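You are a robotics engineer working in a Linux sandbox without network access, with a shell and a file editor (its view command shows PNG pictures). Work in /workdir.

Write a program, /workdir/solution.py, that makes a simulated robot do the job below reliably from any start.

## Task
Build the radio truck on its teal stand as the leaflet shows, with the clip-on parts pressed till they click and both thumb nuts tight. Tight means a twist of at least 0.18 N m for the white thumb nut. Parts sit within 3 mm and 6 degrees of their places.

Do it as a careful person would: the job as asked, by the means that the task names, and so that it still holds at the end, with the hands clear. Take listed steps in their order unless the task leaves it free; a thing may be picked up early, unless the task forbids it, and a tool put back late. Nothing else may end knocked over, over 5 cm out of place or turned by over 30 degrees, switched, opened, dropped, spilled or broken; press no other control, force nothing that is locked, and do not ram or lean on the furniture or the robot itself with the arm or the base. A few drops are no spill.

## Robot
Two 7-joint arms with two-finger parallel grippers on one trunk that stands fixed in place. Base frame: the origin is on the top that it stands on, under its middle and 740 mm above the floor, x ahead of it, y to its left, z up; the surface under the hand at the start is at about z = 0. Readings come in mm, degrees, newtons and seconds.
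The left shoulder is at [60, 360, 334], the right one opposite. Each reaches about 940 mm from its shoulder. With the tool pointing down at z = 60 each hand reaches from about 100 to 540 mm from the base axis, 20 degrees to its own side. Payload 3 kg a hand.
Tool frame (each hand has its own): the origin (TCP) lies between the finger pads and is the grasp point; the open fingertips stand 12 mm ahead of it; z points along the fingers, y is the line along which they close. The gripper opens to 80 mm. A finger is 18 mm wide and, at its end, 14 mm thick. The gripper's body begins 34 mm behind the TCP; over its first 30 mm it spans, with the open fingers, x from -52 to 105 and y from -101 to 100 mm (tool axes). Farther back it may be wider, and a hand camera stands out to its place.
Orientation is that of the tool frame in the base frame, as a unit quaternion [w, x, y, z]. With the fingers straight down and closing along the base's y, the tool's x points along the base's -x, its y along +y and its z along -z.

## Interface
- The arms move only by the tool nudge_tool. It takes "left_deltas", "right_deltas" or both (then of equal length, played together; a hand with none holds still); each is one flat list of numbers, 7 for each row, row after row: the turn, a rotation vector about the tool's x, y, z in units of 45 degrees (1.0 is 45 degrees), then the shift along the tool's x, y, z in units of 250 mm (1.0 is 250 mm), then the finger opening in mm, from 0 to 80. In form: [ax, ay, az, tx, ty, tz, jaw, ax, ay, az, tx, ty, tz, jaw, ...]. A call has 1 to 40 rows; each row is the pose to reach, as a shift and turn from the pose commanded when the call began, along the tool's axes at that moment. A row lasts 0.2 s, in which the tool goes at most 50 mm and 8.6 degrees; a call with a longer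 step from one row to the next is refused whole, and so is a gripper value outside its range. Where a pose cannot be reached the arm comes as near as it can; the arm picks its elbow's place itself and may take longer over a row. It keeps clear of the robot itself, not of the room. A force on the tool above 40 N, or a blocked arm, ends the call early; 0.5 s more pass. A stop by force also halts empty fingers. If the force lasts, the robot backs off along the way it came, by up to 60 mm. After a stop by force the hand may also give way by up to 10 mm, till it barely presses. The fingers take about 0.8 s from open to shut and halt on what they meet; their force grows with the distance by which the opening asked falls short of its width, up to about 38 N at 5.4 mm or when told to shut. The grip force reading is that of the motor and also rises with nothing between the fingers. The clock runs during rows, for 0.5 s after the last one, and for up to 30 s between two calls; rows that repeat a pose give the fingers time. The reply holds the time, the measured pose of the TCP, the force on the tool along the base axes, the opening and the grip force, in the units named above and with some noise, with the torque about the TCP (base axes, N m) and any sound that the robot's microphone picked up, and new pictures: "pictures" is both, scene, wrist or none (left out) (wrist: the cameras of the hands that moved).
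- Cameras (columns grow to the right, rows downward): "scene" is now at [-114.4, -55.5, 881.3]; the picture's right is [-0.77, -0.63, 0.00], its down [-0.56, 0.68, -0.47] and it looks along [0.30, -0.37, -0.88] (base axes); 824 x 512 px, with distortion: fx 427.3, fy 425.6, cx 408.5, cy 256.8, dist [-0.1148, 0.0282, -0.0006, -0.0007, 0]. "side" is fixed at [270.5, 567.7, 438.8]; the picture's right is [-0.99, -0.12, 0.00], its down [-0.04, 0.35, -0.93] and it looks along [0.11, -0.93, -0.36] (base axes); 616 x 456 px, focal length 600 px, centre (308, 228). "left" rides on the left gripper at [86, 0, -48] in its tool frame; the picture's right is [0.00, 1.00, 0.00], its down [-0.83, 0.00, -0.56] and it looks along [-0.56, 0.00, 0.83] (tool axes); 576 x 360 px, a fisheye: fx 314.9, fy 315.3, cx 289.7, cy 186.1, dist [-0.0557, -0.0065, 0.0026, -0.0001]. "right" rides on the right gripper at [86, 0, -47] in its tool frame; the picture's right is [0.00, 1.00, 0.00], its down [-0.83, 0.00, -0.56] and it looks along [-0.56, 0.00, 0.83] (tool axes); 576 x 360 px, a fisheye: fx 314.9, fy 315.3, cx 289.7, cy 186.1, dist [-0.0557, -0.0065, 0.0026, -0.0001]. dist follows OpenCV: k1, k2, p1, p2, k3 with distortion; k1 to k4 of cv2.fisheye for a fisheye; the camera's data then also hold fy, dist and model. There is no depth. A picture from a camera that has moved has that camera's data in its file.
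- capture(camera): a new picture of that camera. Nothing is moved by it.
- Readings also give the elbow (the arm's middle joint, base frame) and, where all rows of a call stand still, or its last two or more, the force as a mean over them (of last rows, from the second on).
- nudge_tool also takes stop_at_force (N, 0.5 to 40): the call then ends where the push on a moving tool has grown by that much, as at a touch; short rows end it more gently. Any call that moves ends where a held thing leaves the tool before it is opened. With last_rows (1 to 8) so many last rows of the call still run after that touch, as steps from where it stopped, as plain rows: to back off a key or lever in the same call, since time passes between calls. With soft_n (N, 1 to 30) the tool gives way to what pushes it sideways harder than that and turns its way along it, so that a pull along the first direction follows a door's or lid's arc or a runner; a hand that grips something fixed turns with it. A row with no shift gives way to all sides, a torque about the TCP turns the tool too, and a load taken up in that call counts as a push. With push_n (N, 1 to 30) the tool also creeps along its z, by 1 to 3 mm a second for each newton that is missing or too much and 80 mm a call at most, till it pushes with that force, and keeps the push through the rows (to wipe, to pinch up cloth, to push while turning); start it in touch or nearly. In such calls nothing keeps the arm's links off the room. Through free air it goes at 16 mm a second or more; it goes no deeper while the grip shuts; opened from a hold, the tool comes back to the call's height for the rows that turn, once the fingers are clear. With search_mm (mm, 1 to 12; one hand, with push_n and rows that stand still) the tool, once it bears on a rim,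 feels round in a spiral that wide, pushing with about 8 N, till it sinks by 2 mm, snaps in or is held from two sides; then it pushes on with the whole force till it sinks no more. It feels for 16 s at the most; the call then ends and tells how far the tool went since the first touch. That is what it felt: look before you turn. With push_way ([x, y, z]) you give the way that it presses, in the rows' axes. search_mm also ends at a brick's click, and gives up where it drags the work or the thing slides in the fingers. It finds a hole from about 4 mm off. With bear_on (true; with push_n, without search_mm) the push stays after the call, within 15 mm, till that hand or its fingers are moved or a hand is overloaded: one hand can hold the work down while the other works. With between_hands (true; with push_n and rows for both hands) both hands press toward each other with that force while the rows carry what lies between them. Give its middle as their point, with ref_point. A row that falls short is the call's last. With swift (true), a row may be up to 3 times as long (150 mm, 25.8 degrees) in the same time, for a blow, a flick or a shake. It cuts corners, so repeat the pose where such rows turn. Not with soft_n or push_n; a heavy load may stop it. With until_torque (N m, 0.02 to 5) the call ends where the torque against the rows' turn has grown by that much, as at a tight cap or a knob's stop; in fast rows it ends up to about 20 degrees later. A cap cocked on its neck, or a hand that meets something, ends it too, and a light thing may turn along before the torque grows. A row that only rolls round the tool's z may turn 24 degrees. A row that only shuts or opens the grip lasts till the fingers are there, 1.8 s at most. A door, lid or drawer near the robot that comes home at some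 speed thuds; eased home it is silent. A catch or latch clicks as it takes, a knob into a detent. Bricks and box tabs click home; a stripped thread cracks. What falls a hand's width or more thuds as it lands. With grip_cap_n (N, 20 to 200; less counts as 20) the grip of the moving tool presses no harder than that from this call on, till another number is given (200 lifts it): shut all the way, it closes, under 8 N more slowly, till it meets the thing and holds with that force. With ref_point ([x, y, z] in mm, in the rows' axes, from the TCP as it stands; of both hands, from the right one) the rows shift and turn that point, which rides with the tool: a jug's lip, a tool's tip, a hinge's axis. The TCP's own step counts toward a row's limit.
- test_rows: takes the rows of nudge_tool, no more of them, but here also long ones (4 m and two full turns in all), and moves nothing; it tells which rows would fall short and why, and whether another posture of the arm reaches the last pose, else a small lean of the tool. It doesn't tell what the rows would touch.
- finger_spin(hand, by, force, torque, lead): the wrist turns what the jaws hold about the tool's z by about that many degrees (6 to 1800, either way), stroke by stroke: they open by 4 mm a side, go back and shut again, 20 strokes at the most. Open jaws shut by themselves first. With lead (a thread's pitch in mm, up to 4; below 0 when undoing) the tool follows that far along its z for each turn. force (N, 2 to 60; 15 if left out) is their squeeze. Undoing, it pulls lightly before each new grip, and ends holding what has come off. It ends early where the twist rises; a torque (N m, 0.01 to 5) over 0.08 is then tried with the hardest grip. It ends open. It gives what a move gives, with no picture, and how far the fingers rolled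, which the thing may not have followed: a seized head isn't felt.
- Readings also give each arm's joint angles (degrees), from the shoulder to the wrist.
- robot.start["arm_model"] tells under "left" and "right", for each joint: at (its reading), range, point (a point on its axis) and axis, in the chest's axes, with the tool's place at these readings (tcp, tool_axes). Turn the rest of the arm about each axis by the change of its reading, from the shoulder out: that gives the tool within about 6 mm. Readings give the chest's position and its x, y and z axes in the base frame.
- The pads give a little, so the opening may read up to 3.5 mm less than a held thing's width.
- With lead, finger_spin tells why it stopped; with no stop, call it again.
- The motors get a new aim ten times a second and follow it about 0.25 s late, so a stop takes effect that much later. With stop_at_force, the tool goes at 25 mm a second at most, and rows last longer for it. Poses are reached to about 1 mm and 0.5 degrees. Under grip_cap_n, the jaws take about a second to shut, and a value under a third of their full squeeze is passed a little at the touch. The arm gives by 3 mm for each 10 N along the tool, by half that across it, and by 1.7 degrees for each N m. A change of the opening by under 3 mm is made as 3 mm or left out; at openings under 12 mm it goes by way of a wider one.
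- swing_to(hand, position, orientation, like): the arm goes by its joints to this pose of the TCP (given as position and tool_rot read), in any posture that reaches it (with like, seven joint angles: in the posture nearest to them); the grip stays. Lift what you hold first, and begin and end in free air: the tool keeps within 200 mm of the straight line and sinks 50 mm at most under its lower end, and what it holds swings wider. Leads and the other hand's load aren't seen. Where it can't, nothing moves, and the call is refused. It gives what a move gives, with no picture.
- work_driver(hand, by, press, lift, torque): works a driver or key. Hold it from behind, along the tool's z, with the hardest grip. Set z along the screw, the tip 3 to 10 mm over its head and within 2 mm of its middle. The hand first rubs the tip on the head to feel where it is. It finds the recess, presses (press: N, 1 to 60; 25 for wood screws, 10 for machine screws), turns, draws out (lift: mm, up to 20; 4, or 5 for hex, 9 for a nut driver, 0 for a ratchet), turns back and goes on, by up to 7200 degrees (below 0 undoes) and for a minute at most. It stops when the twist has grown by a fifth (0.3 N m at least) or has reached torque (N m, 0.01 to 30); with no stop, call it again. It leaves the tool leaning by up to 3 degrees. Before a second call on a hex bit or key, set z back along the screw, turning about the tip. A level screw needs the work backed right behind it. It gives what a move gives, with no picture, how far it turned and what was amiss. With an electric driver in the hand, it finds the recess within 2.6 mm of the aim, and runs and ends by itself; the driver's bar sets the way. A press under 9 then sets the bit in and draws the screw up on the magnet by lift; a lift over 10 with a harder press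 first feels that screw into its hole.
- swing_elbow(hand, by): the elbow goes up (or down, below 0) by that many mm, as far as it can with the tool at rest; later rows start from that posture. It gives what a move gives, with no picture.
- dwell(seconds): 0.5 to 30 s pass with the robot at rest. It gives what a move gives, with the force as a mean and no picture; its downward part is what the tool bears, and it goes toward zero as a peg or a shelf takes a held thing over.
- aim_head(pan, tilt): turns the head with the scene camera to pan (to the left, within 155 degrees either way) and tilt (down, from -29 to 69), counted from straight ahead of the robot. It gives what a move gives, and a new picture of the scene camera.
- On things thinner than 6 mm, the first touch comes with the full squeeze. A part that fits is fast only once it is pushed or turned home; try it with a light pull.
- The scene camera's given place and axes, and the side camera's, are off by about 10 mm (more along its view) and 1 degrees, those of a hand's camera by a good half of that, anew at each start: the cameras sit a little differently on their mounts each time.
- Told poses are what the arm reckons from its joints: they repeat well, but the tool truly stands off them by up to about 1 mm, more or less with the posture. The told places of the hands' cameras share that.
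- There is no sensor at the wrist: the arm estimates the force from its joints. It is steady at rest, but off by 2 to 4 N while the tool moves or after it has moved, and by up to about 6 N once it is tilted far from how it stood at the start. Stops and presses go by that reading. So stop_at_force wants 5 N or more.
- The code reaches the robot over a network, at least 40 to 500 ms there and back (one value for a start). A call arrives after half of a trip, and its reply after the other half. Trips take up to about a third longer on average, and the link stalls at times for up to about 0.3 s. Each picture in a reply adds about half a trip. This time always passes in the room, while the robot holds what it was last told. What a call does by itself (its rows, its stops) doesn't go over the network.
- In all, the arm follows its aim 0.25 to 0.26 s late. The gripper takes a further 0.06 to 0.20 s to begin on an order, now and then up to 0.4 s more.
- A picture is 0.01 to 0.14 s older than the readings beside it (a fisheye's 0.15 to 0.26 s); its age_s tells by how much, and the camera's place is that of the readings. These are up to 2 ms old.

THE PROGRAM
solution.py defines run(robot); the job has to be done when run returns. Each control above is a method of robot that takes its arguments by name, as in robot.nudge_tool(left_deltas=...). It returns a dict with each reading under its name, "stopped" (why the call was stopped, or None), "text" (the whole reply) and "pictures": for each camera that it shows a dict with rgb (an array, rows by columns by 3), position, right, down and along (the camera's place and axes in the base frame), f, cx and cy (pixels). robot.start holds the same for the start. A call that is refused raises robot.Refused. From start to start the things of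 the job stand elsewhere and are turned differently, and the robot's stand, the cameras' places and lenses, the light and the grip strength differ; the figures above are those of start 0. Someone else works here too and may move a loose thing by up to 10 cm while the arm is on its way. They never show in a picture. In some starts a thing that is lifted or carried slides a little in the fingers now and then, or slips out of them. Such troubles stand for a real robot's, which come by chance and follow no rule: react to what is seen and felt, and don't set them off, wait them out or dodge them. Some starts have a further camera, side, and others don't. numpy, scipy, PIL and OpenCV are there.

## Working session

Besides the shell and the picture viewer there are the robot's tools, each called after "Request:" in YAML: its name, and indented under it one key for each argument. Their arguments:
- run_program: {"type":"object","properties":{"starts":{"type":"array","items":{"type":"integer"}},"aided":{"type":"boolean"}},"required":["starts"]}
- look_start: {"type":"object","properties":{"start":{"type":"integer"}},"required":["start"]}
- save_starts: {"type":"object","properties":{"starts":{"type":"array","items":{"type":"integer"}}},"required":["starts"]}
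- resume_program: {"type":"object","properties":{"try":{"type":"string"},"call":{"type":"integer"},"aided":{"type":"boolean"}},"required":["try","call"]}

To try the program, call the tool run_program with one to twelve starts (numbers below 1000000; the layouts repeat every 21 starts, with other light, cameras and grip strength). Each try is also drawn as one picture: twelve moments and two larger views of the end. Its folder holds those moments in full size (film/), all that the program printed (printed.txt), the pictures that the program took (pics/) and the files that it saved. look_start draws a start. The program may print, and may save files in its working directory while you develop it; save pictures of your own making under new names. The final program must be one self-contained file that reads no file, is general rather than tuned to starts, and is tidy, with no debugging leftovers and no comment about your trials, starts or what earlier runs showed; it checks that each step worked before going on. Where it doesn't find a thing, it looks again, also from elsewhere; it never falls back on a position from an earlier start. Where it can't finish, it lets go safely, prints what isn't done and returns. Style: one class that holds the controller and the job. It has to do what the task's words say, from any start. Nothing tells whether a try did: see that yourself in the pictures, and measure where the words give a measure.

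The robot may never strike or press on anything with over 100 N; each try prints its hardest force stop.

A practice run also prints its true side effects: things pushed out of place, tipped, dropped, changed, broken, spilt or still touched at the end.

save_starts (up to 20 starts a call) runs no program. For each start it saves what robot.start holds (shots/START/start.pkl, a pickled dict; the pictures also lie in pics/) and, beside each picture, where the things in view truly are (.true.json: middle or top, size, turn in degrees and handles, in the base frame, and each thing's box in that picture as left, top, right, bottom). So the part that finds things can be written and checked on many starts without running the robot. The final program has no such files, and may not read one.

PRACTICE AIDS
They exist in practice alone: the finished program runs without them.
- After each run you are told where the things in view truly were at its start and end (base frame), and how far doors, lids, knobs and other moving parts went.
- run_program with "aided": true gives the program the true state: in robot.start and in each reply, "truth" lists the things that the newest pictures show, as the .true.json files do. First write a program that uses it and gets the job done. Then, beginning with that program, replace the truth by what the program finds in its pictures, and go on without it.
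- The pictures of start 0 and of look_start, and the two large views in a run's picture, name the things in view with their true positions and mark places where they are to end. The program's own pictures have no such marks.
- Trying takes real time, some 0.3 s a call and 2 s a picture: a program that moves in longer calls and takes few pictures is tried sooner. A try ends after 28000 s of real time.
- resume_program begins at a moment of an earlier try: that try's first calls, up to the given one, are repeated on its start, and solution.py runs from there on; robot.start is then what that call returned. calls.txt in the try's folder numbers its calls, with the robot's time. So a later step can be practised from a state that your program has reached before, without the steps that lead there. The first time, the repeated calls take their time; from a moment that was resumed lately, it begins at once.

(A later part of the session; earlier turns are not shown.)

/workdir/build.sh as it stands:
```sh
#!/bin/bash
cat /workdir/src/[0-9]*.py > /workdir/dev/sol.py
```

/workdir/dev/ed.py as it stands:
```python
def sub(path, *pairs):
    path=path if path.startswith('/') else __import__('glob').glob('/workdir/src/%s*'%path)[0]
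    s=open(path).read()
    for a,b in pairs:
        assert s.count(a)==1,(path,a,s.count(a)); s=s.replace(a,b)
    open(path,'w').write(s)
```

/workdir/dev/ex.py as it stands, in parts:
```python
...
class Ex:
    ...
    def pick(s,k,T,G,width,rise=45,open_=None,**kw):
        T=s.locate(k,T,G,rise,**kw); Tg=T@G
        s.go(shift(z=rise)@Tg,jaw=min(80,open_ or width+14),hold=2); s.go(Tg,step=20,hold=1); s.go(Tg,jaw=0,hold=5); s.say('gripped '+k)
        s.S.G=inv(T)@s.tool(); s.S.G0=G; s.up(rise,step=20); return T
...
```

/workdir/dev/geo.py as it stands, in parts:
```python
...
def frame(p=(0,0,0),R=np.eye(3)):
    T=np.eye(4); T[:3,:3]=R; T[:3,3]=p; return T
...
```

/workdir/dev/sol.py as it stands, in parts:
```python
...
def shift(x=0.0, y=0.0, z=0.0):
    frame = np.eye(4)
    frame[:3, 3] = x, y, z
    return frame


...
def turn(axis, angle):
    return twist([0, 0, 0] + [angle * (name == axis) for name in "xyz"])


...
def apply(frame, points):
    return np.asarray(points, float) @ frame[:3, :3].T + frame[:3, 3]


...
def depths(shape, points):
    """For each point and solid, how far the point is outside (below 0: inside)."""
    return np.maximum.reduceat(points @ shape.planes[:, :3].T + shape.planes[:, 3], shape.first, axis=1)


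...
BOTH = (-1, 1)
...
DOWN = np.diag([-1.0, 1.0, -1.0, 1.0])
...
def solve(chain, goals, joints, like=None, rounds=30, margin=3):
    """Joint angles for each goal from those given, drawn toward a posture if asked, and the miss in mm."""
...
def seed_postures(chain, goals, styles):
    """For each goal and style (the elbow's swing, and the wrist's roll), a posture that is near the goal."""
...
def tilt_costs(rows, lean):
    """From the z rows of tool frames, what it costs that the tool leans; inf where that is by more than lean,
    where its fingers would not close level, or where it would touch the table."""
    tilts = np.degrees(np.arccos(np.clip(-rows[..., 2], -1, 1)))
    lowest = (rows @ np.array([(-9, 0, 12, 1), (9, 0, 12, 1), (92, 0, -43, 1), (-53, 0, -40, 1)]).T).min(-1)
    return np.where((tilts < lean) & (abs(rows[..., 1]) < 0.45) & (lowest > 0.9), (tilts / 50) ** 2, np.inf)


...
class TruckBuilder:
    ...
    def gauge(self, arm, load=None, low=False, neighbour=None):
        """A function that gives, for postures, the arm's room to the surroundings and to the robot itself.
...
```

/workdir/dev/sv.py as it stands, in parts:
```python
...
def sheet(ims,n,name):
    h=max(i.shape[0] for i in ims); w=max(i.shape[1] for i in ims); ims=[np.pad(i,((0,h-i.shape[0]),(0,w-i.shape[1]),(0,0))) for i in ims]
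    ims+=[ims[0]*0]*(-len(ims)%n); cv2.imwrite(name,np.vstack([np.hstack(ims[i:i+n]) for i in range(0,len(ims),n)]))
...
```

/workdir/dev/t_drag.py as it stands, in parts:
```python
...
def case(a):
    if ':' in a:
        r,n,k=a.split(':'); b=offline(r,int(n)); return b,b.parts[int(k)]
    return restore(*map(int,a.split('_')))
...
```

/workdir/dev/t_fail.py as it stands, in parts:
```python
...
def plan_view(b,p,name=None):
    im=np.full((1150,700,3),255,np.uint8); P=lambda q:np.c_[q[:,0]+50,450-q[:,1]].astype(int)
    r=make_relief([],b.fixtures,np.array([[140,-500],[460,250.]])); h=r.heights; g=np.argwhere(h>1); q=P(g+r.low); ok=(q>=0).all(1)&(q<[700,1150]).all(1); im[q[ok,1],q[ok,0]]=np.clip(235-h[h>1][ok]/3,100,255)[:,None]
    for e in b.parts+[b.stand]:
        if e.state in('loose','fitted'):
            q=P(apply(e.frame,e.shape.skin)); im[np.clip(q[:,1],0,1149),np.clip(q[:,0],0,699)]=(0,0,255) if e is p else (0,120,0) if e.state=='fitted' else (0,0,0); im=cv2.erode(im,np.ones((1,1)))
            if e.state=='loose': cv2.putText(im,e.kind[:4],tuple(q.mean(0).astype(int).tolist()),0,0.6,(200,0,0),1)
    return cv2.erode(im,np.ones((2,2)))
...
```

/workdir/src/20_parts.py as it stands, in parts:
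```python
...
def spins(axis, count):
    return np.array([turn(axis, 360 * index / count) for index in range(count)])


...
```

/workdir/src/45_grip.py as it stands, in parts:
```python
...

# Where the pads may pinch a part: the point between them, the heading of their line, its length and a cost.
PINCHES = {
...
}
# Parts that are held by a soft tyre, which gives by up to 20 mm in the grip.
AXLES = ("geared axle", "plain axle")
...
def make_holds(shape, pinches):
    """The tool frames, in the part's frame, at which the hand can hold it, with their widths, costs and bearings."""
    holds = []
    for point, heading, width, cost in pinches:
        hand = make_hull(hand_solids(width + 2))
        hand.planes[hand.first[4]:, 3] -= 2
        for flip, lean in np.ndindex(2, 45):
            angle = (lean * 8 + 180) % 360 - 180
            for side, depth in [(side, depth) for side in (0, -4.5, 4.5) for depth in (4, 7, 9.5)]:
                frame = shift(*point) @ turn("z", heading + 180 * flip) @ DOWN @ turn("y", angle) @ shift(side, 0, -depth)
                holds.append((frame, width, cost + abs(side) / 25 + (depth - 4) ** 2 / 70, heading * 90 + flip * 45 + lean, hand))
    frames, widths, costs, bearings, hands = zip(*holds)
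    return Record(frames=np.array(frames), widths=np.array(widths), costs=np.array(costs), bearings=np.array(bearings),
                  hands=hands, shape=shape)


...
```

```bash
cd /workdir; cat src/50_robot.py; cat dev/t_drag.py dev/t_fail.py
```

```text
# ---------------------------------------------------------------- the controller and the job

PARK = np.array([0.0, -15, 0, 60, 0, 90, 0])
FLOOR = 90
EFFORT = np.array([1, 1, 0.8, 0.7, 0.4, 0.4, 0.25])


class TruckBuilder:
    def __init__(self, robot):
        self.robot, self.state, self.sounds = robot, dict(robot.start), []
        self.dice = np.random.default_rng(0)
        self.kit = make_kit()
        self.mounts, self.screens = make_hull(mount_solids() + barred_solids(100)), make_hull(mount_solids())
        self.holds = {kind: make_holds(self.kit[kind], pinches) for kind, pinches in PINCHES.items()}
        self.parts, self.stand, self.failures, self.missed, self.phantoms = [], None, [], [], []
        self.first_views, self.first_places = [], []
        self.set_room(-500, [(480, -1500, 1500)], 2000)
        self.arms = [self.make_arm(name) for name in ("left", "right")]

    def make_arm(self, name):
        chain = make_chain(self.robot.start, name)
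        arm = Record(name=name, chain=chain, balls=arm_balls(chain), jaw=80.0, correction=np.eye(4), load=None,
                     top=0, slant=np.zeros(2))
        arm.aim = self.tool(arm)
        arm.camera = inv(arm.aim) @ make_view(self.robot.start["pictures"][name], np.eye(4)).told
        return arm

    # ------------------------------------------------------------ single calls

    def call(self, control, **arguments):
        """Works a control. Raises InterruptedError if a held part has left the fingers."""
        try:
            reply = getattr(self.robot, control)(**arguments)
        except self.robot.Refused:
            reply = {"stopped": "refused", "text": ""}
        self.state.update(reply)
        self.sounds += [line for line in reply["text"].splitlines() if line.startswith("heard")]
        for arm in self.arms:
            if arm.load and "left the tool" in (reply["stopped"] or ""):
                self.state.update(self.robot.nudge_tool(pictures="none", **{arm.name + "_deltas": [0] * 14}))
            if arm.load and self.state[arm.name + "_gripper_width"] < 2:
                part, arm.load, arm.aim = arm.load, None, self.tool(arm)
                part.frame, part.state = arm.aim @ inv(part.grip), "lost"
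                raise InterruptedError(f"The {part.kind} slipped out of the fingers.")
        return reply

    def clicks(self):
        return sum("snap" in sound or "click" in sound for sound in self.sounds)

    def tool(self, arm):
        frame = shift(*self.state[arm.name + "_position"])
        frame[:3, :3] = Rotation.from_quat(np.roll(self.state[arm.name + "_tool_rot"], -1)).as_matrix()
        return frame

    def joints(self, arm):
        return np.array(self.state[arm.name + "_joint angles"], float)

    def other(self, arm):
        return self.arms[arm is self.arms[0]]

    def play(self, ways, pictures="none", **options):
        """Plays a list of tool frames for each (arm, frames) pair, all in one call."""
        for arm, frames in ways:
            steps = [untwist(inv(arm.aim) @ frame) for frame in frames]
            options[arm.name + "_deltas"] = [float(v) for step in steps for v in (*step[3:] / 45, *step[:3] / 250, arm.jaw)]
        reply = self.call("nudge_tool", pictures=pictures, **options)
        for arm, frames in ways:
            arm.aim = self.tool(arm) if reply["stopped"] or "short by" in reply["text"] else frames[-1]
        return reply

    def glide(self, arm, goal, pace=40, rest=0, **options):
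        """Moves the tool straight to the goal through free air, by at most pace a row. Tells whether it got there."""
        for _ in range(4):
            distance, angle = apart(arm.aim, goal)
            count = int(max(distance / pace, angle / 7.5)) + 1
            frames = list(between(arm.aim, goal, np.arange(1, count + 1) / count)) + [goal] * rest
            self.play([(arm, frames[:40])], **options)
            if count <= 40 or arm.aim is not frames[39]:
                break
        return self.arrived(arm, goal)

    def arrived(self, arm, goal):
        """Whether the tool stands at the goal. If it is farther from its aim than the arm gives, it has lost that aim."""
        if max(np.divide(apart(self.tool(arm), arm.aim), (12, 5))) > 1:
            arm.aim = self.tool(arm)
        return max(np.divide(apart(self.tool(arm), goal), (3, 2))) < 1

    def set_jaw(self, arm, opening):
        arm.jaw = float(np.clip(opening, 0, 80))
        self.play([(arm, [arm.aim] * 2)])
        return self.state[arm.name + "_gripper_width"]

    def look(self, arm):
        picture = self.play([(arm, [arm.aim] * 2)], pictures="wrist")["pictures"][arm.name]
        view = make_view(picture, arm.correction)
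        view.tool, view.opening = self.tool(arm), self.state[arm.name + "_gripper_width"]
        view.blockers = [(self.screens, np.eye(4))]
        for each in self.arms:
            solids = hand_solids(self.state[each.name + "_gripper_width"])
            hand = make_hull(solids[:5] if each is arm else solids)
            hand.planes[:, 3] -= 1.5
            view.blockers.append((hand, self.tool(each)))
        return view

    # ------------------------------------------------------------ travel

    def things(self, *without):
        """The (shape, frame) pairs of the stand and of the parts that lie about or are fitted."""
        return [(part.shape, part.frame) for part in self.parts + [self.stand]
                if part and part.state in ("loose", "fitted") and not any(part is each for each in without)]

    def truck(self):
        """The (shape, frame) pairs of the fitted parts."""
        return [(part.shape, part.frame) for part in self.parts if part.state == "fitted"]

    def gauge(self, arm, load=None, low=False, neighbour=None):
        """A function that gives, for postures, the arm's room to the surroundings and to the robot itself.

        load is a (shape, frame in the tool) pair. With low, the hand may come near the table and the parts."""
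        balls, other = arm.balls, self.other(arm)
        if load:
            centres, radii = cover(apply(arm.chain.tool @ load[1], load[0].skin))
            balls = Record(link=np.r_[balls.link, np.full(len(radii), 7)], centre=np.vstack([balls.centre, centres]),
                           radius=np.r_[balls.radius, radii])
        fixed = ball_centres(other.chain, other.balls, self.joints(other) if neighbour is None else neighbour)[0]
        outer, inner, far = balls.link >= 2, balls.link <= 2, balls.link >= 5
        high = outer & ((balls.link < 6) | (balls.radius > 45)) if low else outer
        tree = cKDTree(np.vstack([apply(frame, shape.skin[::5]) for shape, frame in self.things()] + [[0, 0, -1000]]))

        def measure(joints):
            centres = ball_centres(arm.chain, balls, joints)
            flat, size = centres.reshape(-1, 3), centres.shape[:2]
            room = np.minimum(depths(self.easel, flat).min(1), flat[:, 1] - self.wall).reshape(size) - balls.radius
            parts = tree.query(centres[:, high], distance_upper_bound=90)[0]
            ground = np.minimum(parts - 8, centres[:, high, 2] - (20 if low else FLOOR)) - balls.radius[high]
            body = np.minimum((cdist(flat, fixed) - other.balls.radius - 10).min(1).reshape(size),
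                              depths(self.mounts, flat).min(1).reshape(size) + np.where(high, 0, 30))
            own = norm(centres[:, far, None] - centres[:, None, inner], axis=3) - balls.radius[inner]
            return (np.minimum(room[:, high].min(1), ground.min(1)),
                    np.minimum((body - balls.radius)[:, outer].min(1), (own.min(2) - balls.radius[far]).min(1)))

        return measure

    def route(self, arm, goal, measure):
        """Postures that lead from the present one to the goal along clear straight lines, or None."""
        start, limits = self.joints(arm), arm.chain.limits
        ends = np.array([start, goal])
        slack, wanted = np.minimum(*measure(ends)) - 3, 18 if arm.load else 10

        def clear(one, other):
            shares = np.linspace(0, 1, int(abs((other - one) * EFFORT).max() / 2) + 3)[:, None]
            line = one + shares * (other - one)
            away = abs((line[:, None] - ends) * EFFORT).max(2)
            return (np.minimum(*measure(line)) > np.minimum((slack + 0.6 * away).min(1), wanted)).all()

        if clear(start, goal):
            return [goal]
        shares = self.dice.dirichlet([0.5, 0.5, 0.25], 240)
        spread = self.dice.normal(size=(240, 7)) * self.dice.uniform(2, 22, (240, 1)) / np.sqrt(EFFORT)
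        nodes = np.clip(shares @ [start, goal, PARK] + spread, limits[:, 0] + 8, limits[:, 1] - 8)
        nodes = np.vstack([ends, nodes[np.minimum(*measure(nodes)) > wanted + 10]])
        costs, checked = cdist(nodes * EFFORT, nodes * EFFORT) + 8, set()
        costs[0, 1] = 0
        for _ in range(400):
            before = dijkstra(costs, indices=0, return_predecessors=True)[1]
            if before[1] < 0:
                break
            path = [1]
            while path[0]:
                path.insert(0, before[path[0]])
            for leg in zip(path, path[1:]):
                if leg not in checked and not clear(*nodes[list(leg)]):
                    costs[leg] = 0
                    break
                checked.add(leg)
            else:
                return list(nodes[path[1:]])
        return None

    def hop(self, arm, posture, roomy):
        """Goes to a near posture: by the joints where there is room, else by rows along the same way."""
        start, goal = self.joints(arm), tool_of(arm.chain, posture)[0]
        orientation = np.roll(Rotation.from_matrix(goal[:3, :3]).as_quat(), 1).tolist()
        if roomy:
            reply = self.call("swing_to", hand=arm.name, position=goal[:3, 3].tolist(), orientation=orientation, like=posture.tolist())
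            if reply["stopped"] != "refused":
                arm.aim = self.tool(arm) if reply["stopped"] else goal
                return self.arrived(arm, goal)
        frames = tool_of(arm.chain, start + np.linspace(0, 1, 300)[:, None] * (posture - start))
        frames[0] = arm.aim
        sizes = np.cumsum([max(np.divide(apart(*pair), (30, 6))) for pair in zip(frames, frames[1:])])
        chosen = list(frames[1:][np.diff(sizes.astype(int), prepend=0) > 0]) + [goal]
        for first in range(0, len(chosen), 20):
            self.play([(arm, chosen[first:first + 20])])
            if arm.aim is not chosen[first:first + 20][-1]:
                break
        return self.arrived(arm, goal)

    def retreat(self, arm):
        """Lifts the hand back to the height from which it came down."""
        for most, pace in ((13, 6), (400, 40)):
            climb = min(most, arm.top - arm.aim[2, 3])
            if climb > 2:
                self.glide(arm, shift(*climb * arm.slant, climb) @ arm.aim, pace)

    def travel(self, arm, posture):
        """Takes the arm, with what it holds, to the posture clear of everything. Tells whether it got there."""
        self.retreat(arm)
        arm.top, arm.slant = 0, np.zeros(2)
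        measure = self.gauge(arm, arm.load and (arm.load.shape, inv(arm.load.grip)))
        for _ in range(3):
            way = self.route(arm, posture, measure)
            if way is None:
                return False
            stops = []
            for one, other in zip([self.joints(arm)] + way, way):
                count = int(abs((other - one) * EFFORT).max() / 48) + 1
                stops += [one + (other - one) * (index + 1) / count for index in range(count)]
            for stop in stops:
                line = np.linspace(self.joints(arm), stop, 8)
                if not self.hop(arm, stop, measure(line)[1].min() > 35) or abs(self.joints(arm) - stop).max() > 25:
                    break
            else:
                return True
        return apart(self.tool(arm), tool_of(arm.chain, posture)[0])[0] < 3

    def hover(self, arm, way):
        """Brings the arm, with the other one out of its way, to where a planned way down begins."""
        self.park(self.other(arm))
        return self.hover_beside(arm, way)

    def hover_beside(self, arm, way):
        if not self.travel(arm, way.hover):
            return self.shun(arm, way)
        arm.top, arm.slant = arm.aim[2, 3], way.slant
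        return True

    def shun(self, arm, way):
        """Notes that a way down has failed, so that later plans prefer another."""
        self.failures.append((arm, way.goal))
        return False

    def park(self, arm):
        return abs(self.joints(arm) - PARK).max() < 5 or self.travel(arm, PARK)

    def postures(self, arm, goals, measure, styles=STYLES):
        """For each goal and style a posture, and what it costs (inf if it does not reach the goal freely)."""
        goals = np.reshape(goals, (-1, 4, 4))
        seeds = seed_postures(arm.chain, goals, styles)
        joints, miss = solve(arm.chain, np.repeat(goals, len(styles), 0), seeds, seeds, margin=5)
        room, robot = measure(joints)
        edge = np.minimum(joints - arm.chain.limits[:, 0], arm.chain.limits[:, 1] - joints).min(1)
        costs = (abs(joints[:, 2]) / 100 + (joints[:, 4] / 220) ** 2 + np.maximum(0, 1 - edge / 15) + np.maximum(0, 1 - room / 30)
                 + 1.5 * np.maximum(0, 1 - robot / 60))
        costs = np.where((miss < 0.5) & (room > 8) & (robot > 12), costs, np.inf)
        return joints.reshape(len(goals), -1, 7), costs.reshape(len(goals), -1)

    def best_postures(self, arm, goals, styles):
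        joints, costs = self.postures(arm, goals, self.gauge(arm), styles)
        return joints[np.arange(len(joints)), costs.argmin(1)], costs.min(1)

    # ------------------------------------------------------------ looking round

    def viewpoint(self, arm, target, distance, yaw, tilt):
        """The tool frame at which the hand's camera looks at the target."""
        frame = turn("z", yaw) @ DOWN @ turn("y", tilt)
        return shift(*(target - apply(frame @ arm.camera, [0, 0, distance]))) @ frame

    def find_stand(self):
        """Places the stand roughly by the head's camera, and the wall and the leaflet by the stand."""
        picture = self.state["pictures"]["scene"]
        for pan in (0, -40, 40, -20, None):
            blob = teal_blob(picture["rgb"])
            if len(blob) > 400:
                way, eye = head_ray(picture, blob.mean(0)), np.array(picture["position"])
                place = eye + way * (15 - eye[2]) / way[2]
                self.set_stand(shift(*place[:2]) @ turn("z", -90))
                return True
            if pan is not None:
                for arm in self.arms:
                    self.park(arm)
                self.call("aim_head", pan=pan, tilt=60)
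                picture = self.state["pictures"]["scene"]
        return False

    def set_stand(self, frame):
        self.stand = Record(kind="stand", shape=self.kit["stand"], frame=frame, state="fitted")
        self.set_room(min(frame[1, 3] - 490, -505), [(frame[0, 3] + 170, -1500, 1500)], frame[1, 3] + 365)

    def set_room(self, wall, feet, border):
        """Sets the y of the wall, the feet of the leaflets and the y from which on the table belongs to other work."""
        backdrop = backdrop_solids(feet, (self.stand.frame[0, 3] if self.stand else 275) + 425)
        self.wall, self.border, self.easel = wall, border, make_hull(backdrop)
        sides = [box(-900, 1500, wall - 900, wall, 0, 390, ""), box(150, 1500, border, border + 900, 0, 30, "")]
        self.fixtures = make_hull(mount_solids() + barred_solids(104) + backdrop + sides)

    def circle(self, arm, target, distance, count):
        """Postures from which the hand's camera sees the target from different sides; the other arm makes way."""
        self.park(self.other(arm))
        goals = np.array([self.viewpoint(arm, target, distance, yaw, tilt) @ shift(y=self.dice.choice(BOTH) * distance / 4)
                          for yaw in range(0, 360, 30) for tilt in (-5, 12, 30)])
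        joints, costs = self.best_postures(arm, goals, STYLES[:3])
        chosen = []
        while len(chosen) < count and np.isfinite(costs).any():
            novelty = [min([apart(goal, goals[i])[1] for i in chosen] + [120]) for goal in goals]
            chosen.append(np.argmin(costs - np.array(novelty) / 25))
            costs[chosen[-1]] = np.inf
        return sorted(joints[chosen], key=lambda posture: posture[6])

    def by_reach(self, point):
        """The arms, the one that gets to the point more easily first."""
        return sorted(self.arms, key=lambda arm: strain(norm(point[:2] - arm.chain.points[0, :2])))

    def look_closely(self, part):
        """Pictures of the part from near by and from several sides."""
        target, views = apply(part.frame, part.shape.middle), []
        for distance in (max(175, 235 - target[2]), 270):
            for arm in self.by_reach(target):
                for posture in self.circle(arm, target, distance, 4) if len(views) < 3 else ():
                    arm.jaw = 80.0
                    if self.travel(arm, posture):
                        views.append(self.look(arm))
        return views

    def calibrate(self, arm):
        """Finds how the hand's camera sits, and where the stand is, from pictures of the stand taken from all round."""
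        views, shape = [], self.stand.shape
        for distance in (235, 275, 315):
            for posture in self.circle(arm, self.stand.frame[:3, 3] + [0, 0, 15], distance, 6):
                self.set_jaw(arm, (80, 50, 20)[len(views) % 3])
                if self.travel(arm, posture):
                    views += [view for view in [self.look(arm)] if len(teal_blob(view.rgb)) > 1500]
            if len(views) >= 4:
                arm.correction, frame = find_mount(views, shape)
                self.note("mount", arm.name, untwist(arm.correction), frame[:3, 3], support(views, shape, frame))
                if support(views, shape, frame)[0] > 0.3:
                    self.set_stand(frame)
                    return views
        return []

    def survey(self, arm, cells, wanted, distance):
        """Takes the pictures that best give each cell of the table its wanted number of views, and counts them off."""
        low, high = cells.min(0), cells.max(0)
        targets = [np.r_[self.dice.uniform(low[:2], high[:2]), 0] for _ in range(70)]
        goals = np.array([self.viewpoint(arm, target, distance, yaw + self.dice.uniform(-30, 30), self.dice.uniform(8, 36))
                          for target in targets for yaw in (0, 90, 180, 270)])
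        self.park(self.other(arm))
        joints, costs = self.best_postures(arm, goals, STYLES[:1])
        goals, joints = goals[costs < 1.2], joints[costs < 1.2]
        view, shares = make_view(self.robot.start["pictures"][arm.name], np.eye(4)), []
        for goal in goals:
            view.frame = goal @ arm.camera
            eye, pixels = view.frame[:3, 3], project(view, cells)
            shown = in_picture(view, pixels, 25) & (pixels[:, 1] < 290) & ~hidden(self.screens, np.eye(4), cells, eye)
            shares.append(shown * np.clip(4.2 - 3 * norm(cells - eye, axis=1) / distance, 0, 1))
        shares, chosen, views = np.reshape(shares, (len(goals), len(cells))), [], []
        while len(goals) and len(chosen) < 14:
            gains = np.minimum(shares, np.maximum(wanted, 0)).sum(1)
            if gains.max() < max(1, 0.012 * len(cells)):
                break
            chosen.append(gains.argmax())
            wanted -= shares[chosen[-1]]
            shares[norm((goals @ arm.camera - goals[chosen[-1]] @ arm.camera)[:, :3, 3], axis=1) < 0.22 * distance] = 0
        while chosen:
            index = min(chosen, key=lambda i: norm((joints[i] - self.joints(arm)) * EFFORT))
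            chosen.remove(index)
            if self.travel(arm, joints[index]):
                views.append(self.look(arm))
        return views

    def table_cells(self, low, high):
        cells = np.mgrid[low[0]:high[0]:30, low[1]:high[1]:30, 5:6].reshape(3, -1).T.astype(float)
        free = (depths(self.screens, cells).min(1) > 15) & (depths(self.easel, cells).min(1) > -90)
        return cells[free & (cells[:, 0] > -20) & (cells[:, 1] > self.wall - 70)]

    def look_round(self):
        """Calibrates both hands' cameras and takes pictures of the whole work area."""
        views = []
        for arm in self.arms:
            views += self.calibrate(arm)
            x, y = self.stand.frame[:2, 3]
            if arm is self.arms[0]:
                cells = self.table_cells((-10, y - 560), (x + 300, y + 430))
                wanted = np.full(len(cells), 2.6)
                near = norm(cells[:, :2] - arm.chain.points[0, :2], axis=1) < 820
                share = wanted * near
                views += self.survey(arm, cells, share, 340)
                wanted = share + wanted * ~near
            else:
                views += self.survey(arm, cells, wanted, 340)
        return views
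from off import *
from t_fail import restore,plan_view
import sys
def case(a):
    if ':' in a:
        r,n,k=a.split(':'); b=offline(r,int(n)); return b,b.parts[int(k)]
    return restore(*map(int,a.split('_')))
if __name__=='__main__':
  ims=[]
  for a in sys.argv[1:]:
    b,part=case(a); ims.append(cv2.resize(plan_view(b,part),None,fx=.5,fy=.5,interpolation=cv2.INTER_AREA))
    skin=apply(part.frame,part.shape.skin); c=apply(part.frame,part.shape.centre)
    tops = skin[np.argsort(-skin[:, 2])]
    tops = tops[np.unique(((tops - c)[:, :2] * 3 / part.shape.radius).round(), axis=0, return_index=True)[1]]
    frames,op=touch_frames([(p,0,0) for p in tops]); relief=make_relief(b.things(),b.fixtures,frames[:,:2,3])
    costs=room_costs(relief,shift(z=3)@frames,op,TOUCHING)[0]; ok=np.isfinite(costs)
    print(a,part.kind,c,len(frames),'room',ok.sum())
    for arm in b.arms:
        F=frames[ok]; F=F[np.random.default_rng(0).permutation(len(F))[:150]]
        if not len(F): continue
        seeds=seed_postures(arm.chain,F,STYLES); j,m=solve(arm.chain,np.repeat(F,len(STYLES),0),seeds,seeds,margin=5); room,robot=b.gauge(arm,None,True,PARK)(j)
        r=m<0.5; print(' ',arm.name,'ik',r.sum(),'room',(r&(room>8)).sum(),'robot max',robot[r&(room>8)].max(initial=-99).round(1),np.sort(robot[r&(room>8)])[::-1][:200:20].round())
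  from sv import sheet; sheet(ims,4,'/workdir/m1.png')
from t_all import *
from off import why
def restore(n,k):
    b=setup(n)
    for p,(f,s) in zip(b.parts,pickle.load(open(f'/tmp/fail{n}_{k}.pkl','rb'))): p.frame,p.state=f,s
    return b,b.parts[k]
def plan_view(b,p,name=None):
    im=np.full((1150,700,3),255,np.uint8); P=lambda q:np.c_[q[:,0]+50,450-q[:,1]].astype(int)
    r=make_relief([],b.fixtures,np.array([[140,-500],[460,250.]])); h=r.heights; g=np.argwhere(h>1); q=P(g+r.low); ok=(q>=0).all(1)&(q<[700,1150]).all(1); im[q[ok,1],q[ok,0]]=np.clip(235-h[h>1][ok]/3,100,255)[:,None]
    for e in b.parts+[b.stand]:
        if e.state in('loose','fitted'):
            q=P(apply(e.frame,e.shape.skin)); im[np.clip(q[:,1],0,1149),np.clip(q[:,0],0,699)]=(0,0,255) if e is p else (0,120,0) if e.state=='fitted' else (0,0,0); im=cv2.erode(im,np.ones((1,1)))
            if e.state=='loose': cv2.putText(im,e.kind[:4],tuple(q.mean(0).astype(int).tolist()),0,0.6,(200,0,0),1)
    return cv2.erode(im,np.ones((2,2)))
if __name__=='__main__':
  ims=[]
  for a in sys.argv[1:]:
    n,k=map(int,a.split('_')); b,p=restore(n,k); why(b,p,b.seat_frame(p)@p.shape.symmetries,tag=a); ims.append(cv2.resize(plan_view(b,p),None,fx=.42,fy=.42,interpolation=cv2.INTER_AREA))
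  from sv import sheet; sheet(ims,5,'/workdir/m1.png')
```

```bash
cd /workdir/dev; ../build.sh; cat > t_v.py <<'E'
from t_drag import *
ims=[]
for a in sys.argv[1:]:
    b,p=case(a); print(a,p.kind,p.state,p.frame[:3,3],p.frame[:3,:3].round(2).tolist(),b.room)
    ims.append(cv2.resize(plan_view(b,p),None,fx=.6,fy=.6,interpolation=cv2.INTER_AREA))
from sv import sheet; sheet(ims,3,'/workdir/m1.png')
E
../py t_v.py 064_start3:155:12 064_start3:535:7 064_start10:672:11 2>&1 | cut -c1-250 | head
```

```text
064_start3:155:12 roll bar loose [465.39 -23.69   8.57] [[-0.05, -0.87, -0.49], [-0.1, 0.49, -0.86], [0.99, 0.0, -0.12]] (np.float64(-537.464755176262), [(np.float64(514.5), np.float64(387.035244823738), np.float64(1069.0352448237381)), (np.float64(5
064_start3:535:7 bull bar loose [ 403.27 -446.74    7.44] [[-0.0, 0.31, 0.95], [-0.0, -0.95, 0.31], [1.0, -0.0, 0.0]] (np.float64(-537.464755176262), [(np.float64(514.5), np.float64(387.035244823738), np.float64(1069.0352448237381)), (np.float64(520.
064_start10:672:11 nut loose [446.5  -35.57  -0.01] [[0.97, -0.26, 0.0], [0.26, 0.97, -0.0], [-0.0, 0.0, 1.0]] (np.float64(-538.0624564021713), [(np.float64(514.5), np.float64(384.9375435978287), np.float64(1068.4375435978286)), (np.float64(522.0), n
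```

View /workdir/m1.png

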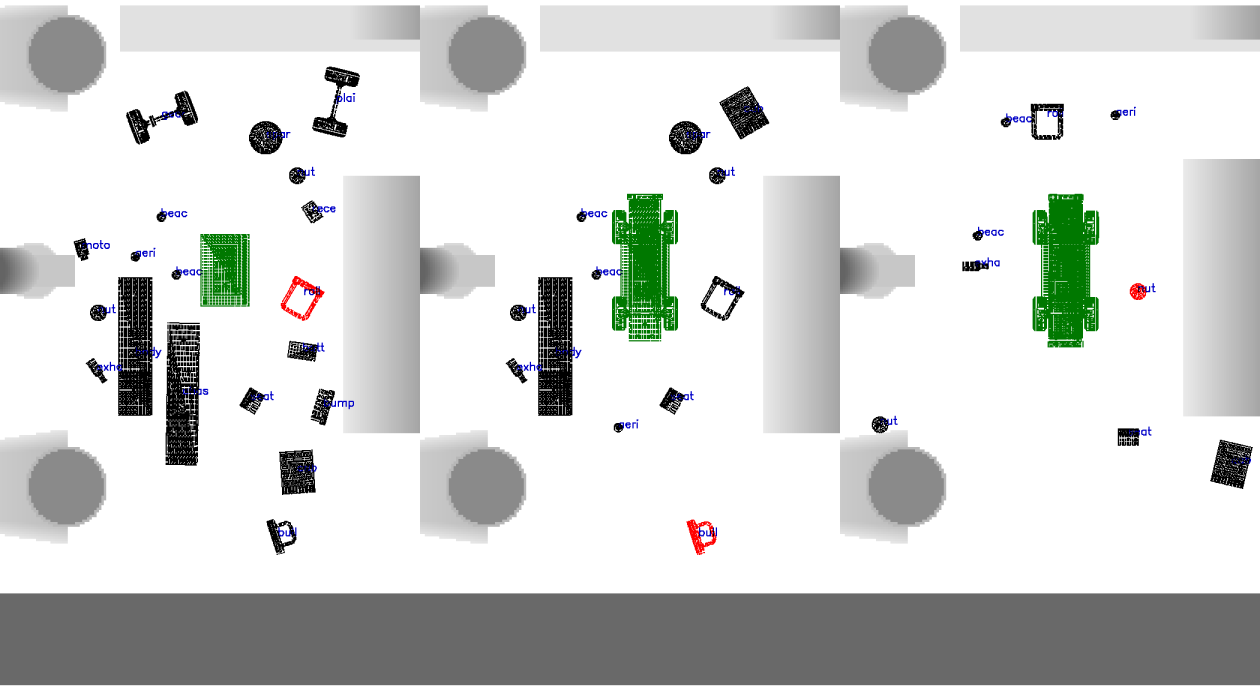

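```bash
cd /workdir/dev; cat > e1.py <<'E'
from ed import sub
import re
p='/workdir/src/45_grip.py'; s=open(p).read()
a=s.index('# Where the pads may pinch'); b=s.index('# Parts that are held by a soft tyre')
new='''# Where the pads may pinch a part: the point between them, the axis along which they close, the width there and a cost.
PINCHES = {
    "chassis": [((x, 0, 7), "y", 51.8, 0.1 + abs(x) / 120) for x in (0, -20, 20, -36, 36, -48, 48)]
               + [((s * 104, 0, 6), "y", 51.8, 2.5) for s in BOTH] + [((s * 90, 0, 45), "x", 5.8, 3) for s in BOTH]
               + [((0, s * 20, 6.3), "z", 12.6, 0.5) for s in BOTH],
    "motor": [((3, 3.4, 13), "y", 32.4, 0.2), ((-3, 3.4, 13), "y", 32.4, 0.2), ((0, 3.4, 8), "y", 32.4, 0.6)]
             + [((0, y, 13), "x", 16.8, abs(y - 1) / 15) for y in (1, -7, 8)] + [((0, 0, 9.8), "z", 19.6, 0.5)],
    "battery": [((x, 0, 11), "y", 26.2, abs(x) / 40) for x in (0, -10, 10)] + [((10, 0, 5), "y", 26.2, 0.6)]
               + [((0, y, 11), "x", 45.2, 0.2 + y / 20) for y in (0, 7)] + [((0, 3, 8.3), "z", 15.8, 0.4)],
    "receiver": [((0, 0, 10), "y", 31.6, 0), ((0, 0, 10), "x", 21.6, 0.1), ((0, 8, 11), "x", 21.6, 0.5)]
                + [((5, 0, z), "y", 31.6, 0.5) for z in (5, 11)] + [((0, 0, 8), "z", 16, 0.4)],
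    "geared axle": [((0, s * 43, 0), "x", 55.2, 0) for s in BOTH],
    "plain axle": [((0, 43, 0), "x", 55.2, 0)],
    "bumper": [((-4, 0, 7), "y", 57.6, 0.3), ((-10, 0, 7), "y", 57.6, 0.2), ((4, 0, 7), "y", 52, 0), ((-11, 0, 3), "y", 57.6, 0.6)]
              + [((-4.2, y, 7), "x", 24.3, 0.4) for y in (-17, 0, 17)] + [((-4, 0, 6.2), "z", 12.4, 0.4)],
    "bull bar": [((10, 0, 7), "y", 57.2, 0.2), ((-4, 0, 5), "y", 51.8, 0), ((12.8, 0, 22), "y", 39.2, 0.8)]
                + [((4.4, y, 5), "x", 24.8, 0.5) for y in (-17, 0, 17)] + [((12.8, 0, 18.9), "z", 37.8, 0.6), ((-3, 0, 4), "z", 8, 0.5)],
    "body": [((x, 0, 10), "y", 55.4, abs(x - 10) / 120) for x in (10, -10, 30, -30)] + [((55, 0, 24), "y", 55.4, 0.4)]
            + [((20, s * 20, 10.2), "z", 10.5, 0.6) for s in BOTH],
    "spare wheel": [((0, 0, 10), "y", 53.6, 0), ((12, 0, 9), "z", 18, 0.5)],
    "nut": [((0, 0, 8), "y", 25.8, 0), ((3, 0, 6.8), "z", 13.6, 0.4)],
    "roll bar": [((0, 0, z), "y", 50.6, cost) for z, cost in ((30, 0), (38, 0.1), (46, 0.3))] + [((0, 0, 5), "y", 53.6, 0.5)]
                + [((0, 18, 5), "x", 17.6, 1), ((0, 22, 33), "y", 6.6, 1.2), ((2, 0, 4), "z", 7.9, 0.3)],
    "seat": [((0, 0, 8), "y", 33.8, 0), ((-8, 0, 18), "y", 33.4, 0.6), ((0, 0, 7), "x", 25.8, 0.8)]
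            + [((0, y, 7), "x", 25.8, 1) for y in (-11, 11)] + [((7, 0, 5.8), "z", 11.6, 0.5)],
    "exhaust": [((0, 0, z), "y", 14, cost) for z, cost in ((17, 0), (23, 0.1), (10, 0.2))] + [((0, 0, 21), "z", 41.9, 0.8)],
    "aerial": [((0, 0, 86), "y", 5.8, 0.2), ((0, 0, 11), "y", 13.8, 0), ((0, 0, 15), "y", 13.8, 0.3)],
    "cab": [((x, 0, z), "y", 53.6, cost) for x in (0, -8) for z, cost in ((28, 0), (36, 0.1))] + [((0, 0, 17), "x", 69.4, 0.8)],
    "beacon": [((0, 0, 8), "y", 14.6, 0), ((0, 0, 4), "y", 14.6, 0.6), ((0, 0, 7.7), "z", 15.4, 0.5)],
}
'''
open(p,'w').write(s[:a]+new+s[b:])
sub('45_',('''    for point, heading, width, cost in pinches:''','''    for point, axis, width, cost in pinches:
        across = shift(*point) @ {"x": turn("z", 90), "y": np.eye(4), "z": turn("x", 90)}[axis]'''),
('''frame = shift(*point) @ turn("z", heading + 180 * flip) @ DOWN''','''frame = across @ turn("z", 180 * flip) @ DOWN'''),
('''heading * 90 + flip * 45 + lean, hand))''','''ord(axis) * 90 + flip * 45 + lean, hand))'''))
E
../py e1.py && ../build.sh; cat > t_s.py <<'E'
from t_drag import *
for a in sys.argv[1:]:
    b,p=case(a); t=time.time(); b.loud=True
    if p.kind=='nut':
        tw=[q for q in b.parts if q.kind=='nut' and q.state=='loose']; p.frame,tw[0].frame=(min(tw,key=lambda q:q.frame[0,3]).frame,max(tw,key=lambda q:q.frame[0,3]).frame) if len(tw)>1 and p is not tw[0] else (p.frame,tw[0].frame)
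    print(a,p.kind,p.frame[:3,3])
    for f in (b.plan_fitting,b.plan_shift):
        pl=f(p); print('  ',f.__name__,pl and (pl.arm.name,round(pl.cost,2),getattr(pl,'after',None),pl.width,pl.pick.goal[:3,2],pl.pick.slant,pl.target[:3,3],pl.target[2,:3]),'%.0fs'%(time.time()-t),flush=True)
E
../py t_s.py 064_start3:155:12 064_start3:848:12 064_start3:535:7 064_start10:672:11 2>&1 | cut -c1-220 | head -30
```

```text
064_start3:155:12 roll bar [465.39 -23.69   8.57]
   plan_fitting None 0s
   plan_shift ('right', np.float64(1.08), np.float64(4.128205295618649), np.float64(7.9), array([ 0.02,  0.12, -0.99]), array([0., 0.]), array([385.  , 336.43,   9.65]), array([ 0.99,  0.  , -0.11])) 1s
064_start3:848:12 roll bar [465.39 -23.69   8.57]
   plan_fitting None 0s
   plan_shift ('right', np.float64(1.56), np.float64(3.82370715661017), np.float64(7.9), array([ 0.02,  0.12, -0.99]), array([0., 0.]), array([236.1 , 247.54,   9.65]), array([ 0.99,  0.  , -0.11])) 2s
064_start3:535:7 bull bar [ 403.27 -446.74    7.44]
   plan_fitting None 0s
   plan_shift ('right', np.float64(1.18), np.float64(2.4570264566127906), np.float64(37.8), array([ 0.01, -0.03, -1.  ]), array([0., 0.]), array([ 381.16, -397.46,    8.  ]), array([1., 0., 0.])) 2s
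064_start10:672:11 nut [  16.37 -257.48    0.57]
   plan_fitting None 0s
   plan_shift None 5s
```

```bash
cd /workdir/dev; grep -n "nut" ../runs/064_start10/log.txt | cut -c1-170 | head -40; cat ../src/40_kin.py | sed -n 1,125p
```

```text
194:672 -- nut 1 743s
195:672 shift nut left 4.37
196:672 shift nut left 6.37
197:672 shift nut left 8.37
198:672 shift nut left 10.37
199:672 shift nut left 12.37
200:672 shift nut left 14.51
201:672 no plan nut [16.4 -257.5 0.6] [-0.0 -0.0 1.0]
202:679 place nut 1.12 [-0.3 -0.1 0.2 0.0 -0.0 0.0] 6
203:679 -- nut 2 805s
204:679 shift nut left 3.02
205:679 shift nut left 5.02
206:679 shift nut left 7.02
207:683 place nut 0.87 [-0.8 0.0 -0.2 -0.0 -0.0 0.1] 7
209:686 shift nut left 16.54
210:686 shift nut left 18.54
211:686 shift nut left 20.40
212:686 no plan nut [15.3 -257.8 0.5] [0.0 -0.0 1.0]
213:686 -- nut 3 857s
214:686 shift nut left 22.54
215:686 shift nut left 24.40
216:686 shift nut left 26.54
217:686 shift nut left 28.40
218:686 shift nut left 30.40
219:686 shift nut left 32.40
220:686 no plan nut [15.3 -257.8 0.5] [0.0 -0.0 1.0]
221:686 -- nut 4 903s
222:686 shift nut left 34.54
223:686 shift nut left 36.40
224:686 shift nut left 38.40
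225:686 shift nut left 40.40
226:686 shift nut left 42.54
227:686 shift nut left 44.40
228:686 no plan nut [15.3 -257.8 0.5] [0.0 -0.0 1.0]
229:686 -- nut 5 948s
230:686 shift nut left 46.54
231:686 shift nut left 48.40
232:686 shift nut left 50.40
233:686 shift nut left 52.40
234:686 shift nut left 54.40

# ---------------------------------------------------------------- arm kinematics

DOWN = np.diag([-1.0, 1.0, -1.0, 1.0])
STYLES = ((0, 0), (-35, 0), (35, 0), (-70, 0), (70, 0), (20, 145), (-20, -145), (45, 100), (-45, -100),
          (100, -140), (-100, 140))


def make_chain(start, hand):
    model = start["arm_model"][hand]
    axes, chest = np.array(start["chest axes"], float).T, np.array(start["chest position"], float)
    tool = shift(*(axes @ model["tcp"] + chest))
    tool[:3, :3] = Rotation.from_matrix(axes @ np.array(model["tool_axes"]).T).as_matrix()
    ways = unit(np.array(model["axis"]) @ axes.T)
    cross = np.array([np.cross(np.eye(3), way) for way in ways])
    return Record(at=np.array(model["at"]), limits=np.array(model["range"], float), axes=ways, tool=tool,
                  points=np.array(model["point"]) @ axes.T + chest, cross=cross, square=cross @ cross)


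def links(chain, joints):
    """For each posture, how each link has moved from the model's posture."""
    angles = np.radians(np.atleast_2d(joints) - chain.at)[:, :, None, None]
    turns = np.eye(3) + np.sin(angles) * chain.cross + (1 - np.cos(angles)) * chain.square
    frames = np.zeros(turns.shape[:2] + (4, 4))
    frames[..., :3, :3], frames[..., 3, 3] = turns, 1
    frames[..., :3, 3] = chain.points - (turns @ chain.points[:, :, None])[..., 0]
    for joint in range(1, 7):
        frames[:, joint] = frames[:, joint - 1] @ frames[:, joint]
    return frames


def tool_of(chain, joints):
    return links(chain, joints)[:, 6] @ chain.tool


def solve(chain, goals, joints, like=None, rounds=30, margin=3):
    """Joint angles for each goal from those given, drawn toward a posture if asked, and the miss in mm."""
    goals = np.reshape(goals, (-1, 4, 4))
    joints = np.array(np.broadcast_to(joints, (len(goals), 7)), float)
    for left in range(rounds, 0, -1):
        frames = links(chain, joints)
        tools = frames[:, 6] @ chain.tool
        ways = (frames[..., :3, :3] @ chain.axes[:, :, None])[..., 0]
        points = (frames[..., :3, :3] @ chain.points[:, :, None])[..., 0] + frames[..., :3, 3]
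        slopes = np.concatenate([np.cross(ways, tools[:, None, :3, 3] - points) / 300, ways], 2)
        turns = Rotation.from_matrix(goals[:, :3, :3] @ tools[:, :3, :3].transpose(0, 2, 1)).as_rotvec()
        error = np.c_[(goals[:, :3, 3] - tools[:, :3, 3]) / 300, turns]
        pull = np.zeros_like(joints)
        if like is not None and left > 8:
            pull = np.radians(like - joints) * [0.06, 0.06, 0.6, 0.06, 0.09, 0.06, 0.02]
        normal = slopes.transpose(0, 2, 1) @ slopes + (0.02 if left > 8 else 1e-4) * np.eye(6)
        rest = error - (pull[:, None] @ slopes)[:, 0]
        step = pull + (slopes @ np.linalg.solve(normal, rest[..., None]))[..., 0]
        step *= np.minimum(1, 0.5 / (abs(step).max(1) + 1e-9))[:, None]
        joints = np.clip(joints + np.degrees(step), chain.limits[:, 0] + margin, chain.limits[:, 1] - margin)
    return joints, 300 * norm(error, axis=1)


def seed_postures(chain, goals, styles):
    """For each goal and style (the elbow's swing, and the wrist's roll), a posture that is near the goal."""
    goals, (elbows, rolls) = np.repeat(goals, len(styles), 0), np.tile(styles, (len(goals), 1)).T
    wrist = goals[:, :3, 3] - 207 * goals[:, :3, 2] - chain.points[1]
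    bearing = np.degrees(np.arctan2(wrist[:, 1], wrist[:, 0]))
    x, y = goals[:, :3, 0], goals[:, :3, 1]
    heading = np.degrees(np.arctan2(-x[:, 1] - y[:, 0], y[:, 1] - x[:, 0]))
    joints = np.where(rolls[:, None] == 0, [0.0, 10, 0, 125, 0, 40, 0], [0.0, 14, 0, 155, 0, -10, 0])
    joints[:, 0], joints[:, 2], joints[:, 4] = chain.axes[0, 2] * bearing - 0.8 * elbows, elbows, rolls
    joints[:, 6] = (chain.axes[0, 2] * (bearing - heading) - rolls + 225) % 360 - 225
    return joints


def strain(distance):
    """Roughly how awkward it is for an arm to work this far from its shoulder's axis."""
    return np.maximum(0, 330 - distance) / 80 + np.maximum(0, distance - 660) / 70


def arm_balls(chain):
    """Balls that cover the arm in the model's posture: link, centre and radius."""
    _, shoulder, upper, elbow, _, wrist, flange = chain.points
    fore = chain.axes[4] * np.sign(chain.axes[4] @ (wrist - elbow))
    side, up = chain.axes[5] * chain.axes[0, 2], -chain.tool[:3, 2]
    knuckle = flange + 107 * up
    balls = [(0, shoulder + s * 68 * chain.axes[1], 62) for s in BOTH]
    balls += [(1, shoulder + share * (upper - shoulder), 62) for share in (0.3, 0.6)] + [(2, upper, 62)]
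    balls += [(2, elbow + s * 62 * chain.axes[3], 60) for s in BOTH]
    balls += [(3, wrist - back * fore, 62) for back in (370, 300, 235)]
    balls += [(4, wrist - back * fore + out * side, radius)
              for back, out, radius in ((175, 30, 52), (135, 78, 42), (68, 80, 42), (0, 80, 50))]
    balls += [(5, wrist + 15 * side, 58), (5, knuckle + 38 * up, 50), (5, knuckle - 15 * up, 54)]
    hand = [(0, 0, -155, 50), (0, 0, -118, 50), (92, 0, -64, 27), (55, 0, -80, 18), (-40, 0, -62, 24)]
    hand += [(0, y, z, radius) for y in (-80, -40, 0, 40, 80) for z, radius in ((-54, 25), (-80, 31))]
    hand += [(0, y, -10, 24) for y in (-42, -14, 14, 42)]
    balls += [(6, apply(chain.tool, ball[:3]), ball[3]) for ball in hand]
    link, centre, radius = map(np.array, zip(*balls))
    return Record(link=link, centre=centre, radius=radius.astype(float))


def ball_centres(chain, balls, joints):
    frames = links(chain, joints)[:, np.minimum(balls.link, 6)]
    return (frames[..., :3, :3] @ balls.centre[:, :, None])[..., 0] + frames[..., :3, 3]


def between(start, end, shares):
    """Frames along the straight way from one frame to another."""
    step = untwist(inv(start) @ end)
    return np.array([start @ twist(step * share) for share in shares])


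def follow(chain, joints, frames):
    """The postures that the arm takes along these frames when it moves its joints least, and its misses."""
    postures, misses = [], []
    for frame in frames:
        joints, miss = solve(chain, frame, joints, rounds=4)
        postures.append(joints[0])
        misses.append(miss[0])
    return np.array(postures), np.array(misses)



def cover(points, size=24):
    """Centres and radii of balls that cover the points."""
    cells = np.unique(np.floor(points / size), axis=0, return_inverse=True)[1].ravel()
    groups = [points[cells == cell] for cell in range(cells.max() + 1)]
    centres = np.array([(group.min(0) + group.max(0)) / 2 for group in groups])
    return centres, np.array([norm(group - centre, axis=1).max() for group, centre in zip(groups, centres)])
```

```bash
cd /workdir/dev; cat > t_g.py <<'E'
from t_drag import *
b,p=case('064_start10:672:11'); tw=[q for q in b.parts if q.kind=='nut']; print([ (q.state,q.frame[:3,3]) for q in tw])
p=min(tw,key=lambda q:q.frame[0,3]); h=b.holds['nut']
F=((p.frame@spins('z',24))[:,None]@h.frames[h.widths>20][::1]).reshape(-1,4,4)
F=F[np.isfinite(tilt_costs(F[:,2],75))]; F=F[np.random.default_rng(0).permutation(len(F))[:3000]]
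pts=np.vstack([FINGER+[0,16,0],(FINGER+[0,16,0])*[1,-1,1],PALM])[::3]
d=np.array([depths(b.mounts,apply(f,pts)).min() for f in F]); print(len(F),(d>0).sum(),(d>3).sum()); F,d=F[d>0],d[d>0]
for arm in b.arms:
    seeds=seed_postures(arm.chain,F,STYLES); j,m=solve(arm.chain,np.repeat(F,len(STYLES),0),seeds,seeds,margin=5); room,robot=b.gauge(arm,None,True,PARK)(j)
    r=(m<0.5)&(room>8); i=np.argsort(-np.where(r,robot,-999))[:6]; print(arm.name,r.sum())
    for k in i: print('  ',robot[k].round(1),d[k//len(STYLES)].round(1),F[k//len(STYLES)][:3,2],F[k//len(STYLES)][:3,0],j[k].round())
E
../py t_g.py 2>&1 | cut -c1-200 | head -30
```

```text
[('loose', array([  16.37, -257.48,    0.57])), ('loose', array([446.5 , -35.57,  -0.01]))]
2112 0 0
left 0
right 0
```

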